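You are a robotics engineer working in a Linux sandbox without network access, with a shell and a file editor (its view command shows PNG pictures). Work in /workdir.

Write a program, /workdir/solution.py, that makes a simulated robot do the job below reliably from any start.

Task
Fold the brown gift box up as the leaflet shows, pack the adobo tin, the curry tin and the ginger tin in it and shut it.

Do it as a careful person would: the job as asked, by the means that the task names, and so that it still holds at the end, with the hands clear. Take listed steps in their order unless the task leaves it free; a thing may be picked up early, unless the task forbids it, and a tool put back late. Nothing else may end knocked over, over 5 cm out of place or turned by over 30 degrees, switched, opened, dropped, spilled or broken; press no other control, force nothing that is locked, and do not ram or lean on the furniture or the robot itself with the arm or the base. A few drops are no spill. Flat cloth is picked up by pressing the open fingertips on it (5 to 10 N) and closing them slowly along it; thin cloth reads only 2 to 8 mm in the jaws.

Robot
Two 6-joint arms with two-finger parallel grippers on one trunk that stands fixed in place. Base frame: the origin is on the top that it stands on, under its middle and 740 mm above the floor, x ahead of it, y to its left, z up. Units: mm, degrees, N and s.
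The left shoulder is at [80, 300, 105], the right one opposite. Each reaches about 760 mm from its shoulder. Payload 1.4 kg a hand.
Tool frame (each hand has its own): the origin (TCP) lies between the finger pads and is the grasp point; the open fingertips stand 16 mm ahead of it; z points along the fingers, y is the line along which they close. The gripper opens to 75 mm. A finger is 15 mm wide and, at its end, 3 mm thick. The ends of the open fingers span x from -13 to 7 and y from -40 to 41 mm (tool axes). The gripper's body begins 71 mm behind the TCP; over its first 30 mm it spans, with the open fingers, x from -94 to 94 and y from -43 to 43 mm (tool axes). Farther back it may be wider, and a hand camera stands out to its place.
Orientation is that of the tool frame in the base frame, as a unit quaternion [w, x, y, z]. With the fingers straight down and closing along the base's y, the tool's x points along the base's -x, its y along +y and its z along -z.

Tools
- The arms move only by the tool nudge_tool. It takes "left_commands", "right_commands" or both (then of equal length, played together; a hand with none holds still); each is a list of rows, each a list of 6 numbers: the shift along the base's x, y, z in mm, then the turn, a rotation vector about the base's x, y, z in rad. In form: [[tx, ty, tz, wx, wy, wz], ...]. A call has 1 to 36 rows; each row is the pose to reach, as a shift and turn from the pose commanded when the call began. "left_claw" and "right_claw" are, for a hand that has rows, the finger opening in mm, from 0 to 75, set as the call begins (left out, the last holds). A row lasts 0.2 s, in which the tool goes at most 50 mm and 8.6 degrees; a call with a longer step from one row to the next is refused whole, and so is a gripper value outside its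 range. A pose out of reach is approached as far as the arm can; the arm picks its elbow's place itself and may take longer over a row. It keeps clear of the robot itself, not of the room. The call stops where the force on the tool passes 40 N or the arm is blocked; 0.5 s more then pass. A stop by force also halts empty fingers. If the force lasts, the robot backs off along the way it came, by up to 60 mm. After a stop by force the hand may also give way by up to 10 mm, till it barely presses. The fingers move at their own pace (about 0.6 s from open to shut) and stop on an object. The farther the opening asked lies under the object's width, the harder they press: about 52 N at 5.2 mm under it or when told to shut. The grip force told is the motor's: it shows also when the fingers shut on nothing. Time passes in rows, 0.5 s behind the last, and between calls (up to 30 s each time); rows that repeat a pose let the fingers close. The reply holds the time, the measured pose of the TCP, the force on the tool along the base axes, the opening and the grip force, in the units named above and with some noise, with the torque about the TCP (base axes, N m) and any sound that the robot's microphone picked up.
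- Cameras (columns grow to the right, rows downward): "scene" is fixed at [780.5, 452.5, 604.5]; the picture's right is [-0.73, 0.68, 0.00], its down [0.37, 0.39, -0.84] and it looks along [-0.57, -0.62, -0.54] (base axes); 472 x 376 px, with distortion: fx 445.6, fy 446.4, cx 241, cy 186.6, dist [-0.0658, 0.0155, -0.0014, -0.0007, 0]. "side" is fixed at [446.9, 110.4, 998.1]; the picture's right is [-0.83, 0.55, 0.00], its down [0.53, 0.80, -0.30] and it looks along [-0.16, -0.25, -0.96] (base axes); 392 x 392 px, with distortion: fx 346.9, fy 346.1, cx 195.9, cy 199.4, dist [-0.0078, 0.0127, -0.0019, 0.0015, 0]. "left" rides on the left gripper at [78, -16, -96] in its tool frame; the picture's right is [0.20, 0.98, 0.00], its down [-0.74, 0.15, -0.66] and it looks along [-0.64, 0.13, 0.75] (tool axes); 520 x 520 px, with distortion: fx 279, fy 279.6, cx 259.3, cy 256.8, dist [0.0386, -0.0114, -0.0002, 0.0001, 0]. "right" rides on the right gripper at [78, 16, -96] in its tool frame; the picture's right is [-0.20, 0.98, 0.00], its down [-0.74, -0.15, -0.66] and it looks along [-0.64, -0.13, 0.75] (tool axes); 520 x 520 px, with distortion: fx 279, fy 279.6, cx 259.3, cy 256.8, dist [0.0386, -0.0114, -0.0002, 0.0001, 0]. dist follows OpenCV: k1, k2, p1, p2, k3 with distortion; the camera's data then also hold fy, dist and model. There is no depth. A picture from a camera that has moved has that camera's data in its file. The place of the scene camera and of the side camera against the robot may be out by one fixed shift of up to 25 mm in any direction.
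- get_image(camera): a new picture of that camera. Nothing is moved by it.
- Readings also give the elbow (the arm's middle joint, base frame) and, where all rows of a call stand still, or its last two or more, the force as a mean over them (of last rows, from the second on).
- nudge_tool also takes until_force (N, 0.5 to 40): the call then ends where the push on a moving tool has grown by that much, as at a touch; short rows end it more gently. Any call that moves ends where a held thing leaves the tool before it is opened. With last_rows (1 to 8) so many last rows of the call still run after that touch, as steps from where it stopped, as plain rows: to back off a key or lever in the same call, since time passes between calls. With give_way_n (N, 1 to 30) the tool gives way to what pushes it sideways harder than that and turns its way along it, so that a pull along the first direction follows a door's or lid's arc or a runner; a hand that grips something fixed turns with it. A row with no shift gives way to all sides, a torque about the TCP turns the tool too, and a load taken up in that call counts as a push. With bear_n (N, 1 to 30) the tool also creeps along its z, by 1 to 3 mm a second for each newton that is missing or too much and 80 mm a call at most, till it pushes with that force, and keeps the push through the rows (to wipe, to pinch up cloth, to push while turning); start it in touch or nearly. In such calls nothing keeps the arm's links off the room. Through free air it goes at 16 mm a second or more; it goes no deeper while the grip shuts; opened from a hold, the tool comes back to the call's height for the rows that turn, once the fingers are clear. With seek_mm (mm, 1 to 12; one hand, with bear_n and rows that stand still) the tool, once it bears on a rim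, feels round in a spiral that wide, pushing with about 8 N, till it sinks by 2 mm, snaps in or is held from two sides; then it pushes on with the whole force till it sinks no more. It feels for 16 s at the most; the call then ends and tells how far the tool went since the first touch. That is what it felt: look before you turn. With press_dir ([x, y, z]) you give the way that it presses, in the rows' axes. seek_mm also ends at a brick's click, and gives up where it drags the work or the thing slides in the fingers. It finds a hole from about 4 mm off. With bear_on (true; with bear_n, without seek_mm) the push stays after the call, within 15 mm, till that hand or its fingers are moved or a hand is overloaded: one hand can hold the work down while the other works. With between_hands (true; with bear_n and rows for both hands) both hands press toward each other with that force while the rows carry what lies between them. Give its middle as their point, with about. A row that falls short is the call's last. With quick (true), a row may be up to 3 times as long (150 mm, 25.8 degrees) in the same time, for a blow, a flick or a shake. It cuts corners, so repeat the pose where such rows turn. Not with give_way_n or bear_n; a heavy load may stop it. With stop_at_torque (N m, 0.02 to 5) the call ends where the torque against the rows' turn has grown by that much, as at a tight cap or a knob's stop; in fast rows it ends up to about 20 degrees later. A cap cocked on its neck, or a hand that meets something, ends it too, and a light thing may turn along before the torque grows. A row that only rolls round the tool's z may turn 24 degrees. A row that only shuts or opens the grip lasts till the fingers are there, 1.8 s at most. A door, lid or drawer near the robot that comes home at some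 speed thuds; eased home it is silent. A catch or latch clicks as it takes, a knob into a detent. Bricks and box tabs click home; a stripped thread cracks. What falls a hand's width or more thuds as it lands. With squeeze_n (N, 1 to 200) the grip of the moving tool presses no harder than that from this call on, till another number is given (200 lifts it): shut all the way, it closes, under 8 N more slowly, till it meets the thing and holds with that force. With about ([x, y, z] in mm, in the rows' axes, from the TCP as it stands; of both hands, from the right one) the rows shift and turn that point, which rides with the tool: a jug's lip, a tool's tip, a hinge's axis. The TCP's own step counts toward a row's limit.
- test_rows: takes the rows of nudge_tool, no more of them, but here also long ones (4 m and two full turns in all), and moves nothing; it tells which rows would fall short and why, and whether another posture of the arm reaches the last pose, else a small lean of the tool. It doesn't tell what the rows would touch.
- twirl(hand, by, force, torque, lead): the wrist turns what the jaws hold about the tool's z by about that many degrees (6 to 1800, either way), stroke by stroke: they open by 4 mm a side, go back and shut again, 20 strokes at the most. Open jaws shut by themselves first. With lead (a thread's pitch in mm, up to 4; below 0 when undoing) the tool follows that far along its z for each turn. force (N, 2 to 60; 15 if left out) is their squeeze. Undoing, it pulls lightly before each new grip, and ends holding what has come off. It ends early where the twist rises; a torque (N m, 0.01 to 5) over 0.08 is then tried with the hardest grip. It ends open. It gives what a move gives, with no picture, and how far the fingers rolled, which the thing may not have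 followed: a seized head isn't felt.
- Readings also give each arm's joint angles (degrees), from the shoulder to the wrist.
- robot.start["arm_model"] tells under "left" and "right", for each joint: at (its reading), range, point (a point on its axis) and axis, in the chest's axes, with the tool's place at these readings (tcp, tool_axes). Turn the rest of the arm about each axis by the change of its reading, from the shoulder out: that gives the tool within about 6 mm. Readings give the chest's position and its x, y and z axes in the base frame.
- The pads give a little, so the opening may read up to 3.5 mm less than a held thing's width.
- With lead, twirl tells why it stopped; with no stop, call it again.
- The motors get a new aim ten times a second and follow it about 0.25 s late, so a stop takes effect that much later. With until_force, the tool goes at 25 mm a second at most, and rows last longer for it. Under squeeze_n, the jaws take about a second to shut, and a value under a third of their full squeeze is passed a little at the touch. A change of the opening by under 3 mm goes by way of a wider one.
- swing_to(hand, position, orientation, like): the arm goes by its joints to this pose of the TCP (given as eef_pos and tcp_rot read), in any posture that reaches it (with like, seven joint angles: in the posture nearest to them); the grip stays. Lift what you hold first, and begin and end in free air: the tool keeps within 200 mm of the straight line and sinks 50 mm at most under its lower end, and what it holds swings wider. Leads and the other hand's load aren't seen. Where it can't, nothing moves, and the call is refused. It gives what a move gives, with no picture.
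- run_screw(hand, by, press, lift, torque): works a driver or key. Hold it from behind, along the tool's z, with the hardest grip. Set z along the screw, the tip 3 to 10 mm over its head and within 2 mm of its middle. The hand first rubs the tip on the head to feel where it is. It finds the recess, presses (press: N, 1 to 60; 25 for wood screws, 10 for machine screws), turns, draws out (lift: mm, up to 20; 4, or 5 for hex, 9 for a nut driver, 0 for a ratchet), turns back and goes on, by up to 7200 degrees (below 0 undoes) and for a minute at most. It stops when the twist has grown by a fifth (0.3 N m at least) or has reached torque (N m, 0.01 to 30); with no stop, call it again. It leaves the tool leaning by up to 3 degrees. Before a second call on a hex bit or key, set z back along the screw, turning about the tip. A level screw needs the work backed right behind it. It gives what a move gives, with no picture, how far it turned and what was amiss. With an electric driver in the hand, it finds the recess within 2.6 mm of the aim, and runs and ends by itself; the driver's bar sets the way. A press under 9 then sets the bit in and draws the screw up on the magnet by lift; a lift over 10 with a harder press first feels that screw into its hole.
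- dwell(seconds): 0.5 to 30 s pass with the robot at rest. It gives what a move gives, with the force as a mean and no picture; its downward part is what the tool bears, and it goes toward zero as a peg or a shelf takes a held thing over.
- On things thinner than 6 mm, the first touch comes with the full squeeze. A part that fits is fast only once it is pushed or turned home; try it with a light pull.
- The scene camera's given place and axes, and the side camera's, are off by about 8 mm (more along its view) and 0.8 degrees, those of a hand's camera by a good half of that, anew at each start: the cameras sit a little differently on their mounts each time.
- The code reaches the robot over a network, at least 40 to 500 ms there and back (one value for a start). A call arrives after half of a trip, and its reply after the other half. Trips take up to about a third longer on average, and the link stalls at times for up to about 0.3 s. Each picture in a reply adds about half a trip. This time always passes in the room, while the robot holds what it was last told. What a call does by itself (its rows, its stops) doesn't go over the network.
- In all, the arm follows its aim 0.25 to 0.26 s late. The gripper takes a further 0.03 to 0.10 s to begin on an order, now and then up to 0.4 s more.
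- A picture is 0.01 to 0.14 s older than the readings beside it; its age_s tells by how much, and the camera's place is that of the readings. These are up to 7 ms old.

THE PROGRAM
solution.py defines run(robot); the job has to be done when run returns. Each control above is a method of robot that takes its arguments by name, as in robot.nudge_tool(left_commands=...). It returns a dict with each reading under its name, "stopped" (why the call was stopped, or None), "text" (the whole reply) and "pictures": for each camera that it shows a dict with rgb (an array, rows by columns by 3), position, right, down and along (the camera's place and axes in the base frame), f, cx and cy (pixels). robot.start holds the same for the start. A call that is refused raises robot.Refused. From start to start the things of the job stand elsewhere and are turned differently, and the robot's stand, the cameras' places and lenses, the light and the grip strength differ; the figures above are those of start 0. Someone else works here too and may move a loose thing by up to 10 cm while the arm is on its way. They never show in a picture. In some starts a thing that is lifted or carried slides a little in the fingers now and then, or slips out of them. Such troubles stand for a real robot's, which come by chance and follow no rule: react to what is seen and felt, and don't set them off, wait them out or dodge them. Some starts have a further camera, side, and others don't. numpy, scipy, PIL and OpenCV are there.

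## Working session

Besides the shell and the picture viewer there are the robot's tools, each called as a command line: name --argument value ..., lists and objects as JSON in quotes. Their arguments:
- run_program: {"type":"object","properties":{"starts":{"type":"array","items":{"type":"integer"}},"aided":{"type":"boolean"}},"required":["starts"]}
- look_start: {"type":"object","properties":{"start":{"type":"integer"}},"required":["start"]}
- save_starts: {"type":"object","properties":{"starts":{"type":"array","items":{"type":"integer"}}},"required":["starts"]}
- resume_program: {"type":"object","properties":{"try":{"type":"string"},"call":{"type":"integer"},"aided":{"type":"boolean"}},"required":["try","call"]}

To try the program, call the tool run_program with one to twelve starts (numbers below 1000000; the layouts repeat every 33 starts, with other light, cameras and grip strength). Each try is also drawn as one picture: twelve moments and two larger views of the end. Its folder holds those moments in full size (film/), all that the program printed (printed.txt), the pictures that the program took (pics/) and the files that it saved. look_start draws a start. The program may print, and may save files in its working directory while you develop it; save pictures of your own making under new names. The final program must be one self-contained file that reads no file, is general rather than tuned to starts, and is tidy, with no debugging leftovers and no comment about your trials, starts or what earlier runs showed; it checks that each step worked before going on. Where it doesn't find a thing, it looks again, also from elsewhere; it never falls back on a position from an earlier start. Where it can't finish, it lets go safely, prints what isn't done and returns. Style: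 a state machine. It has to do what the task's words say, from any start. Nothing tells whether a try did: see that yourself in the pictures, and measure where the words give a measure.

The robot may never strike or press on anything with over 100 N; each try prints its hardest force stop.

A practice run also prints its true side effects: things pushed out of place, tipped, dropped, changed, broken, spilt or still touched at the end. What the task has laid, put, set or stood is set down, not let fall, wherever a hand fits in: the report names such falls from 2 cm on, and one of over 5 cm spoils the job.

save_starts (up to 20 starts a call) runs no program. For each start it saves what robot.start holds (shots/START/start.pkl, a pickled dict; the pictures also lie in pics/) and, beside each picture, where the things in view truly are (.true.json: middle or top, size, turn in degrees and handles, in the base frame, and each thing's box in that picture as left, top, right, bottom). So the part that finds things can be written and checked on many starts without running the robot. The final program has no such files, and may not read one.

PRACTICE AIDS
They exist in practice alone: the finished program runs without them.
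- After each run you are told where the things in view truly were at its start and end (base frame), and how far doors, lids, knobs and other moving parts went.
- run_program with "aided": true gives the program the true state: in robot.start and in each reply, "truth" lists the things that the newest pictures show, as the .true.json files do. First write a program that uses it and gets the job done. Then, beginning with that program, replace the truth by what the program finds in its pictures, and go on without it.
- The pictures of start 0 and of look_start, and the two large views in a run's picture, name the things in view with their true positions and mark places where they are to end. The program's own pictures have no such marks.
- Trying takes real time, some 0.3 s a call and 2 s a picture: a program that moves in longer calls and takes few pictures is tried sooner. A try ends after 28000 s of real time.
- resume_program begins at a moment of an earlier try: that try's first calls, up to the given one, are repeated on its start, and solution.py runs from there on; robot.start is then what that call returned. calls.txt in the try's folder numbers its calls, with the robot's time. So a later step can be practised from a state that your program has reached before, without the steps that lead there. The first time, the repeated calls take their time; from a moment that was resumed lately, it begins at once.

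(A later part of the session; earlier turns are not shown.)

```bash
cd /workdir; cat src/e_body.py src/g_job.py; cat dev/debug.py dev/load.py dev/b.sh dev/x1.py dev/fake.py
```

```text
# ------------------------------------------------------------------------------------------------------------- moving

class Body:
    """Sends joint paths as rows, with allowance for the joints' softness and friction.

    A path has one line for each step: six joint readings, then the force and the moment that the fingertips are to exert.
    """
    STIFFNESS = np.array([80, 80, 80, 10, 10, 10.0])
    FRICTION = np.array([0.35, 0.2, 0.47, 0.8, 0.78, 0.68])
    LOAD_FRICTION = np.array([0, 1.0, 0.65, 0.4, 0, 0])

    def __init__(self, robot):
        self.robot, self.reply, self.clicks = robot, robot.start, 0
        self.arms = {hand: Arm(robot.start["arm_model"][hand], np.array(robot.start["chest position"])) for hand in HANDS}
        self.sent, self.goal, self.lead = {}, {}, {}
        self.take_over()

    def take_over(self):
        """Goes on from where the arms stand, as the robot does after a stop."""
        for hand in HANDS:
            self.sent[hand], self.goal[hand], self.lead[hand] = self.joints(hand), np.r_[self.joints(hand), np.zeros(6)], np.zeros(6)

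    def joints(self, hand):
        return np.array(self.reply[hand + "_joint angles"], float)[Arm.JOINTS]

    def gap(self, hand):
        return self.reply[hand + "_finger_gap"]

    def pose(self, hand):
        return self.arms[hand].true(self.joints(hand))

    def aim(self, hand):
        goal = self.goal[hand]
        return self.arms[hand].true(goal[:6]).pushing(goal[6:9], goal[9:])

    def balls(self, hand, joints=None, gap=None):
        return arm_balls(self.arms[hand], hand, self.joints(hand) if joints is None else joints, self.gap(hand) if gap is None else gap)

    def shape(self, camera, joints=None):
        """What of the robot may stand in a camera's sight."""
        return TRUNK.joined(*(self.balls(hand, joints).part(GRIPPER) if hand == camera else self.balls(hand) for hand in HANDS))

    def picture(self, camera):
        picture = self.robot.get_image(camera=camera)["pictures"][camera]
        return View(camera, picture, self.joints(camera) if camera in HANDS else None, self.shape(camera))

    def wait(self, seconds):
        for start in range(0, seconds, 30):
            self.reply = self.robot.dwell(seconds=min(30, seconds - start))

    def strained(self, hand, step):
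        """The joint command at which the arm exerts a step's force and moment."""
        pose = self.arms[hand].true(step[:6] + np.vstack([np.zeros(6), 0.01 * np.eye(6)]))
        motions = np.c_[(pose.tip[1:] - pose.tip[0]) / 1000, np.radians(turn_between(pose.axes[0], pose.axes[1:]))] / math.radians(0.01)
        return step[:6] + np.degrees(motions @ step[6:] / self.STIFFNESS)

    def friction(self, hand, joints):
        return self.FRICTION + self.LOAD_FRICTION * abs(self.arms[hand].loads(joints))

    def play(self, paths, claws=None, hold=2, **options):
        commands = {}
        for hand, path in paths.items():
            lead, last, rows = self.lead[hand], self.strained(hand, self.goal[hand]), []
            for step in path:
                command, band = self.strained(hand, step), self.friction(hand, step[:6])
                lead = np.clip(lead + 3 * (command - last), np.minimum(-band, lead), np.maximum(band, lead))
                rows.append(command + lead)
                last = command
            commands[hand], self.lead[hand], self.goal[hand] = rows + rows[-1:] * hold, lead, path[-1]
        self.send(commands, claws, **options)

    def send(self, commands, claws=None, **options):
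        count = max(map(len, commands.values()))
        commands = {hand: np.array([self.sent[hand], *rows, *[rows[-1]] * (count - len(rows))]) for hand, rows in commands.items()}
        parts = np.max([self.parts(hand, rows, 46, 8) for hand, rows in commands.items()], axis=0)
        commands = {hand: subdivided(rows, parts) for hand, rows in commands.items()}
        options.update({hand + "_claw": claw for hand, claw in (claws or {}).items() if claw is not None})
        for first in range(0, parts.sum(), 36):
            for hand, rows in commands.items():
                start, poses = self.arms[hand].read(self.sent[hand]), self.arms[hand].read(rows[first:first + 36])
                options[hand + "_commands"] = np.c_[poses.place - start.place, np.radians(turn_between(start.axes, poses.axes))].tolist()
                self.sent[hand] = rows[first:first + 36][-1]
            self.reply = self.robot.nudge_tool(**options)
            options = {name: value for name, value in options.items() if not name.endswith("_claw")}
            self.clicks += self.reply["text"].count("click")
            if self.reply["stopped"] or "short by" in self.reply["text"]:
                self.take_over()
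                raise Stopped(self.reply["stopped"] or "an arm fell short of its aim")

    def parts(self, hand, joints, mm, degrees):
        """Into how many rows each step between joint readings has to be cut."""
        poses = self.arms[hand].read(joints)
        shifts, turns = norm(np.diff(poses.place, axis=0)), norm(turn_between(poses.axes[:-1], poses.axes[1:]))
        return np.ceil(np.maximum(np.maximum(shifts / mm, turns / degrees), 1)).astype(int)

    def line(self, hand, aims, mm=25, degrees=5):
        """The path that takes the tool through these aims in straight lines."""
        path, last = [], self.aim(hand)
        for aim in aims:
            count = math.ceil(max(1, norm(aim.place - last.place) / mm, norm(turn_between(last.axes, aim.axes)) / degrees,
                                  norm(aim.force - last.force) / 3))
            for step in (last.toward(aim, (i + 1) / count) for i in range(count)):
                joints, room = self.arms[hand].solve(step)
                if room < 1.5:
                    raise Trouble(f"the {hand} arm can't reach {step.place.round()}")
                path.append(np.r_[joints, step.force, step.moment])
            last = aim
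        return path

    def move(self, hand, *aims, mm=25, degrees=5, claw=None, hold=2, **options):
        self.play({hand: self.line(hand, aims, mm, degrees)}, {hand: claw}, hold, **options)

    def follow(self, hand, corners, claw=None):
        """Goes through free air along straight lines in joint space."""
        path = []
        for start, end in zip([self.goal[hand][:6], *corners], corners):
            fine = np.linspace(start, end, 9)
            count = max(self.parts(hand, fine, 40 / 8, 7 / 8))
            path += [*np.linspace(start, end, count + 1)[1:], end]
        self.play({hand: np.c_[path, np.zeros((len(path), 6))]}, {hand: claw}, 1)

    def grip(self, hand, claw, **options):
        self.play({hand: [self.goal[hand]] * 4}, {hand: claw}, **options)

    def relax(self, hand):
        """Lets the command come back to where the arm stands, so that it doesn't spring when it is freed."""
        joints = self.joints(hand)
        self.goal[hand], self.lead[hand] = np.r_[joints, np.zeros(6)], np.zeros(6)
        self.send({hand: np.linspace(self.sent[hand], joints, 4)[1:]})

    def settle(self, hand, within=1.5):
        """In free air, takes up what friction has left between the arm and its aim."""
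        for _ in range(2):
            if norm(self.pose(hand).tip - self.aim(hand).tip) < within:
                return
            goal, joints, sent = self.goal[hand][:6], self.joints(hand), self.sent[hand]
            miss, band = goal - joints, self.friction(hand, goal)
            onward = np.sign(miss) * (sent - joints) > 0.5 * band
            command = np.where(abs(miss) < 0.12, sent, np.where(onward, sent + miss, goal + 0.9 * band * np.sign(miss)))
            self.lead[hand] = command - goal
            self.send({hand: [command] * 3})


def subdivided(rows, parts):
    return np.vstack([np.linspace(start, end, count + 1)[1:] for start, end, count in zip(rows, rows[1:], parts)])


class Planner:
    """Finds ways through free air for one arm, among the box, the tins and the rest of the robot."""
    LEVERS = np.array([6, 6, 5, 3.5, 3, 1.6])

    def __init__(self, body, hand, box, things, bounds, gap, load=None):
        self.body, self.hand, self.box, self.things, self.bounds, self.gap, self.load = body, hand, box, things, bounds, gap, load
        self.arm, self.other = body.arms[hand], body.balls(OTHER[hand])

    def clearance(self, joints):
        """The room in millimetres that is left round the arm, beyond what the robot keeps free by itself."""
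        whole = self.body.balls(self.hand, joints, self.gap)
        moving, hand, (low, high) = whole.part(MOVING), whole.part(HAND), self.bounds
        if self.load:
            held = self.arm.true(joints).tip[..., None, :]
            moving = Balls(np.concatenate([moving.centres, held], -2), np.r_[moving.radii, self.load])
        walls = np.minimum(hand.centres - low, high - hand.centres).min(-1) - hand.radii
        return np.min([walls.min(-1), self.box.gap_to(moving), moving.gap_to(self.things), moving.gap_to(TRUNK) - 15,
                       hand.gap_to(whole.part(STAND)) - 5, moving.gap_to(self.other) - 25], axis=0)

    def way(self, end, margin, random):
        """Corners in joint space that lead from where the arm is aimed to these joint readings."""
        ends = np.array([self.body.goal[self.hand][:6], end])
        rooms = self.clearance(ends)

        def clear(joints):
            needed = np.minimum(margin, (rooms - 2 + 0.12 * norm((joints[:, None] - ends) * self.LEVERS)).min(1))
            return self.clearance(joints) >= needed

        def passable(start, stop):
            return clear(np.linspace(start, stop, 3 + int(norm((stop - start) * self.LEVERS) / 18))).all()

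        if passable(*ends):
            return [end]
        for scatter in (12, 25, 45):
            nodes = self.vias(ends, scatter, random)
            nodes = np.vstack([ends, nodes[clear(nodes)][:110]])
            lengths, tried = norm((nodes[:, None] - nodes) * self.LEVERS) + 60, set()
            while len(tried) < 220:
                distances, before = dijkstra(lengths, indices=0, return_predecessors=True)
                if np.isinf(distances[1]):
                    break
                route = [1]
                while route[0]:
                    route.insert(0, before[route[0]])
                for pair in sorted(set(zip(route, route[1:])) - tried):
                    tried.add(pair)
                    if not passable(*nodes[list(pair)]):
                        lengths[pair] = lengths[pair[::-1]] = np.inf
                        break
                else:
                    return list(nodes[route[1:]])
        raise Trouble(f"there is no free way for the {self.hand} arm")

    def vias(self, ends, scatter, random):
        """Joint readings to pass through: the ends backed off and lifted, and random ones round the way between them."""
        poses = [self.arm.true(joints) for joints in ends]
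        near = [self.arm.solve(pose.backed(back).shifted(UP * lift)) for pose in poses
                for back, lift in ((40, 0), (80, 0), (0, 45), (0, 90), (50, 50), (90, 70))]
        near = np.vstack([*(joints for joints, room in near if room > 3), ends])
        first, second = near[random.integers(len(near), size=(2, 500))]
        between = first + (second - first) * random.uniform(size=(500, 1)) + random.normal(size=(500, 6)) * scatter * [0.7, 0.7, 0.7, 1, 1, 1]
        return np.vstack([near[:-2], np.clip(between, self.arm.limits[:, 0] + 6, self.arm.limits[:, 1] - 6)])


# ------------------------------------------------------------------------------------------------------------ the job

class Worker:
    """Looks at the table and gets the hands about on it."""

    def __init__(self, robot):
        self.body = Body(robot)
        self.world = World(self.body.arms)
        self.random = np.random.default_rng(1)
        self.views = {camera: View(camera, picture, self.body.joints(camera) if camera in HANDS else None, self.body.shape(camera))
                      for camera, picture in robot.start["pictures"].items()}
        self.fixed = [camera for camera in ("side", "scene") if camera in self.views]
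        self.album = {hand: [self.views[hand]] for hand in HANDS}
        self.tins, self.board, self.edge = {}, [], None
        self.near, self.far = "right", "left"

    def look(self, *cameras):
        """Takes pictures and corrects the estimate with them; gives how well each one fits."""
        for camera in cameras:
            self.views[camera] = self.body.picture(camera)
        return [self.world.correct(self.views[camera]) or 0 for camera in cameras]

    def planner(self, hand, gap=None, load=None):
        things = np.array([*self.tins.values(), *self.board, (0, 0, 0)])
        outermost = max([300, *(-SIDE[self.far] * things[:, 1])]) + 100
        sides = sorted([-SIDE[self.near] * 610, -SIDE[self.far] * outermost])
        bounds = np.array([(-70, sides[0], 0), (900, sides[1], 800)])
        gap = max(self.body.gap(hand), gap or 0)
        return Planner(self.body, hand, self.world.box(), Balls(things, np.full(len(things), 28.0)), bounds, gap, load)

    def travel(self, hand, aim, claw=None, margin=25, load=None):
        joints, room = self.body.arms[hand].solve(aim)
        if room < 1.5:
            raise Trouble(f"the {hand} arm can't reach {aim.place.round()}")
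        self.body.follow(hand, self.planner(hand, claw, load).way(joints, margin, self.random), claw)

    def viewpoints(self, hand, targets, distances, margin):
        """Free and reachable joint readings at which a hand's camera faces one of these points."""
        count = 1500
        tilt, heading, roll = self.random.uniform([0, 0, 0], [65, 360, 360], (count, 3)).T
        axes = turn_about(2, heading) @ turn_about(1, 180 - tilt) @ turn_about(2, roll)
        distance = self.random.uniform(*distances, count)
        seen = np.c_[78 - 0.26 * distance, np.zeros(count), 0.97 * distance - 96]
        places = targets[self.random.integers(len(targets), size=count)] - np.einsum("nij,nj->ni", axes, seen)
        joints, room = self.body.arms[hand].solve(Aim(places, axes))
        joints = joints[room > 8]
        return joints[self.planner(hand, 75).clearance(joints) > margin] if len(joints) else joints

    def inspect(self, hand, parts, margin=35, effort=0.002):
        """Takes a picture from the viewpoint that tells most about these values; gives how well it fits."""
        box = self.world.box()
        choices = self.viewpoints(hand, box.points(RIM_PANEL, np.c_[RIM, np.zeros(len(RIM))]), (190, 340), margin)[:45]
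        worth = [self.world.gain(self.views[hand].imagined(self.body.arms[hand], joints, self.body.shape(hand, joints)), parts)
                 - effort * norm((joints - self.body.joints(hand)) * Planner.LEVERS) for joints in choices]
        for best in np.argsort(worth)[::-1][:3]:
            try:
                self.travel(hand, self.body.arms[hand].true(choices[best]), 75, margin)
            except Trouble:
                continue
            return self.look(hand)[0]
        return 0

    def calibrate(self, hand, count):
        parts = np.r_[self.world.at[hand + " arm"], self.world.at[hand]]
        for _ in range(count):
            self.inspect(hand, parts, 50)
            self.album[hand].append(self.views[hand])


# ---- development layer (never part of the final program)
import base64, io, pickle, time, zlib, traceback
np.set_printoptions(suppress=True, precision=1, linewidth=200)


class Recorder:
    Refused = Exception

    def __init__(self, robot):
        self._robot, self.start, self.log, self.n, self.truth, self.job = robot, robot.start, [], 0, {}, None
        self.Refused = robot.Refused
        self.take(robot.start)

    def take(self, reply):
        for t in reply.get("truth") or []:
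            self.truth[t["name"].replace("brown gift box ", "")] = dict(t, n=self.n)

    def __getattr__(self, name):
        def call(**args):
            reply = getattr(self._robot, name)(**args)
            self.n += 1
            self.take(reply)
            body = self.job.body if self.job else None
            self.log.append({"n": self.n, "kind": name, "args": args, "reply": {k: v for k, v in reply.items() if k != "pictures"},
                             "sent": body and copy.deepcopy((body.sent, body.goal, body.lead)), "mean": body and self.job.world.mean.copy()})
            for line in reply["text"].split("\n"):
                if any(w in line for w in ("short by", "heard")) and name != "test_rows": print("   !!", self.n, line[-120:])
            if reply["stopped"]: print("   STOP", self.n, reply["stopped"][:130])
            return reply
        return call


class Loader(pickle.Unpickler):
    def find_class(self, module, name):
        return globals()[name] if name in OWN else super().find_class(module, name)


OWN = [k for k, v in list(globals().items()) if isinstance(v, type) and v.__module__ == Trouble.__module__]


class Dumper(pickle.Pickler):
    def persistent_id(self, obj):
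        if isinstance(obj, type) and obj.__name__ in OWN: return "c" + obj.__name__
        if isinstance(obj, Recorder): return "robot"
        if isinstance(obj, np.ndarray) and obj.ndim == 3 and obj.size > 300000: return ("image", obj.shape)
        if isinstance(obj, dict) and "pictures" in obj: return ("reply", {k: v for k, v in obj.items() if k not in ("pictures", "truth")})


def dumped(job):
    out = io.BytesIO(); Dumper(out).dump(job); return zlib.compress(out.getvalue())


def loaded(data, robot):
    class L(pickle.Unpickler):
        def persistent_load(self, key):
            if key == "robot": return robot
            if isinstance(key, str): return globals()[key[1:]]
            return np.zeros(key[1], np.float32) if key[0] == "image" else key[1]
    return L(io.BytesIO(zlib.decompress(data))).load()


def short(name): return "".join(w[0] for w in name.split())


TRUE_NAMES = {"front": "front wall", "back": "back wall", "lid": "lid", "flap": "tuck flap"}
for _s in HANDS: TRUE_NAMES.update({f"{_s} {a}": f"{_s} {b}" for a, b in (("front ear", "front ear"), ("back ear", "back ear"), ("outer", "outer wall"), ("top", "wall top"), ("inner", "inner wall"), ("wing", "wing"))})


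def report(job, tag=""):
    rec, w = job.body.robot, job.world
    b = rec.truth.get("brown gift box"); p = w.mean[w.at["pose"]]
    text = f"{rec.n} {tag} est {p[0]:.0f},{p[1]:.0f},{p[2] % 360:.0f}"
    if b: text += f" err {p[0] - b['centre'][0]:.0f},{p[1] - b['centre'][1]:.0f},{wrapped(p[2] - b['yaw']):.0f} t{b['tilt']}"
    for name, true in TRUE_NAMES.items():
        t = rec.truth.get(true, {}).get("now")
        if abs(w.angle(name)) > 3 or abs(t or 0) > 3:
            key = (name, round(w.angle(name) / 4), t and round(t / 4))
            if key not in SHOWN or abs(w.angle(name) - (t or 0)) > 8: text += f" {short(name) if ' ' in name else name[:2]}={w.angle(name):.0f}" + ("" if t is None else f"/{t:.0f}")
            SHOWN.add(key)
    print(text)


SHOWN = set()
import sys,os,pickle,json,glob,time
for _f in sorted(glob.glob('/workdir/src/*.py')): exec(compile(open(_f).read(),_f,'exec'))
np.set_printoptions(suppress=True,precision=1,linewidth=180)
from PIL import Image
def shot(s): return pickle.load(open(f'/workdir/shots/{s}/start.pkl','rb'))
def truth(s):
    th={}
    for f in glob.glob(f'/workdir/shots/{s}/pics/*.true.json'):
        for t in json.load(open(f))['things']: th[t['name']]=t
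    return th
def rundir(run): return sorted(glob.glob('/workdir/runs/*'))[run] if run<0 else glob.glob(f'/workdir/runs/{run:03d}_*')[0]
def runpic(run,name):
    d=rundir(run); p=json.load(open(f'{d}/pics/{name}.json')); p['rgb']=np.array(Image.open(f'{d}/pics/{name}.png').convert('RGB')); return p
def runlog(run): return pickle.load(open(rundir(run)+'/log.pkl','rb'))
def drawn(world,view,scale=1,box=None):
    im=cv2.resize(np.clip(view.image,0,255).astype(np.uint8)[...,::-1],None,fx=scale,fy=scale,interpolation=cv2.INTER_CUBIC).copy()
    o=Outline(world.orient(view),box or world.box())
    if len(o.points):
        for p,l,f in zip(o.pixels,o.likelihoods(view),o.free):
            cv2.circle(im,tuple(((p+.5)*scale*4-2).round().astype(int)),5,((0,200,0) if f else (255,160,0)) if l>.4 else (0,0,255),-1,cv2.LINE_AA,2)
    return im
def sheet(ims,cols,w=400,labels=None,name='a'):
    ims=[cv2.resize(i,(w,int(w*i.shape[0]/i.shape[1])),interpolation=cv2.INTER_AREA) for i in ims]; h=max(i.shape[0] for i in ims)
    for i,l in zip(ims,labels or []): cv2.putText(i,str(l),(4,16),0,.55,(0,0,255),2)
    ims=[np.pad(i,((0,h-i.shape[0]),(0,0),(0,0))) for i in ims]
    while len(ims)%cols: ims.append(ims[0]*0)
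    cv2.imwrite(f'/workdir/tmp/{name}.png',np.vstack([np.hstack(ims[i:i+cols]) for i in range(0,len(ims),cols)]))
def startviews(S):
    arms={h:Arm(S['arm_model'][h],np.array(S['chest position'])) for h in HANDS}; w=World(arms)
    q={h:np.array(S[h+'_joint angles'])[Arm.JOINTS] for h in HANDS}; views={}
    for c,p in S['pictures'].items():
        balls=TRUNK.joined(*[arm_balls(arms[h],h,q[h],75).part(GRIPPER if h==c else slice(None)) for h in HANDS])
        views[c]=View(c,p,q.get(c),balls)
    return w,views
def rdir(run,start=None): return sorted(glob.glob(f'/workdir/runs/{run:03d}_start{"*" if start is None else start}'))[0]
def rlog(d):
    L=pickle.load(open(d+'/log.pkl','rb')); nums=sorted(int(os.path.basename(f).split('_')[0]) for f in glob.glob(d+'/pics/*.png')); ims=[e for e in L['log'] if e['kind']=='get_image']
    for e,n in zip(ims[::-1],nums[::-1]): e['pic']=n
    return L
def rpic(d,n,cam):
    p=json.load(open(f'{d}/pics/{n:03d}_{cam}.json')); p['rgb']=np.array(Image.open(f'{d}/pics/{n:03d}_{cam}.png').convert('RGB')); return p
def rq(reply,h): return np.array(reply[h+'_joint angles'])[Arm.JOINTS]
#!/bin/bash
# b.sh [extra files]: development build
cd /workdir; cat src/*.py dev/debug.py "$@" > solution.py; python3 -c "exec(open('solution.py').read())"


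def run(robot):
    rec = Recorder(robot); job = rec.job = Worker(rec); w = job.world
    try:
        w.expect_pose((280, 0, 90), 20, 0.02)
        w.expect_pose(w.search([job.views[c] for c in job.fixed], np.array([290, 0, 180]), np.array([170, 450, 180])), 25, 0.02)
        for c in job.fixed + list(HANDS): w.correct(job.views[c])
        for n in TINS:
            p = find_tin([w.orient(job.views[c]) for c in job.fixed], n, np.array([200, 150, 0]), 600, 4)
            if p is not None and p[0] < 450: job.tins[n] = p
        if (w.pose[1] + np.mean([p[1] for p in job.tins.values()])) / 2 > 270: job.near, job.far = job.far, job.near
        for hand in (job.near, job.far):
            home = job.body.pose(hand); t = time.process_time()
            job.calibrate(hand, 14)
            print(hand, w.sight_fingertips(job.album[hand]), w.mean[w.at[hand + " arm"]], w.mean[w.at[hand]], time.process_time() - t)
            job.travel(hand, Aim.of(np.array([300, -SIDE[hand] * (450 if hand == job.near else 320), 130]), -UP, -AHEAD))
        report(job)
    except Trouble as e:
        print("TROUBLE", e)
    finally:
        pickle.dump({"log": rec.log, "start": {k: v for k, v in robot.start.items() if k != "pictures"}}, open("log.pkl", "wb"))
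"""A kinematic stand-in for the robot: follows the rows exactly and returns the start's pictures."""
class Fake:
    class Refused(Exception): pass
    def __init__(self, S):
        self.start=S; self.arms={h:Arm(S['arm_model'][h],np.array(S['chest position'])) for h in HANDS}
        self.now={k:v for k,v in S.items() if k!='pictures'}; self.q={h:np.array(S[h+'_joint angles'])[Arm.JOINTS] for h in HANDS}; self.q0=dict(self.q); self.time=0; self.calls=0
    def nudge_tool(self,**a):
        n=0
        for h in HANDS:
            rows=a.get(h+'_commands')
            if rows:
                p=self.arms[h].read(self.q[h]); r=np.array(rows[-1]); n=len(rows)
                self.q[h]=self.arms[h].solve(Aim(p.place+r[:3],turn(np.degrees(r[3:]))@p.axes))[0]
                j=np.zeros(7); j[Arm.JOINTS]=self.q[h]; self.now[h+'_joint angles']=j.tolist()
                if h+'_claw' in a: self.now[h+'_finger_gap']=a[h+'_claw']
        self.time+=.2*n+.8; self.calls+=1
        return dict(self.now,text='',stopped=None)
    def dwell(self,seconds): self.time+=seconds; return dict(self.now,text='',stopped=None)
    def get_image(self,camera):
        p=dict(self.start['pictures'][camera]); p['rgb']=p['rgb']*0
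        if camera in HANDS:
            a,b=self.arms[camera].read(self.q0[camera]),self.arms[camera].read(self.q[camera]); T=b.axes@a.axes.T
            p['position']=b.place+T@(p['position']-a.place)
            for k in ('right','down','along'): p[k]=T@p[k]
        return {'pictures':{camera:p},'text':'','stopped':None}
```

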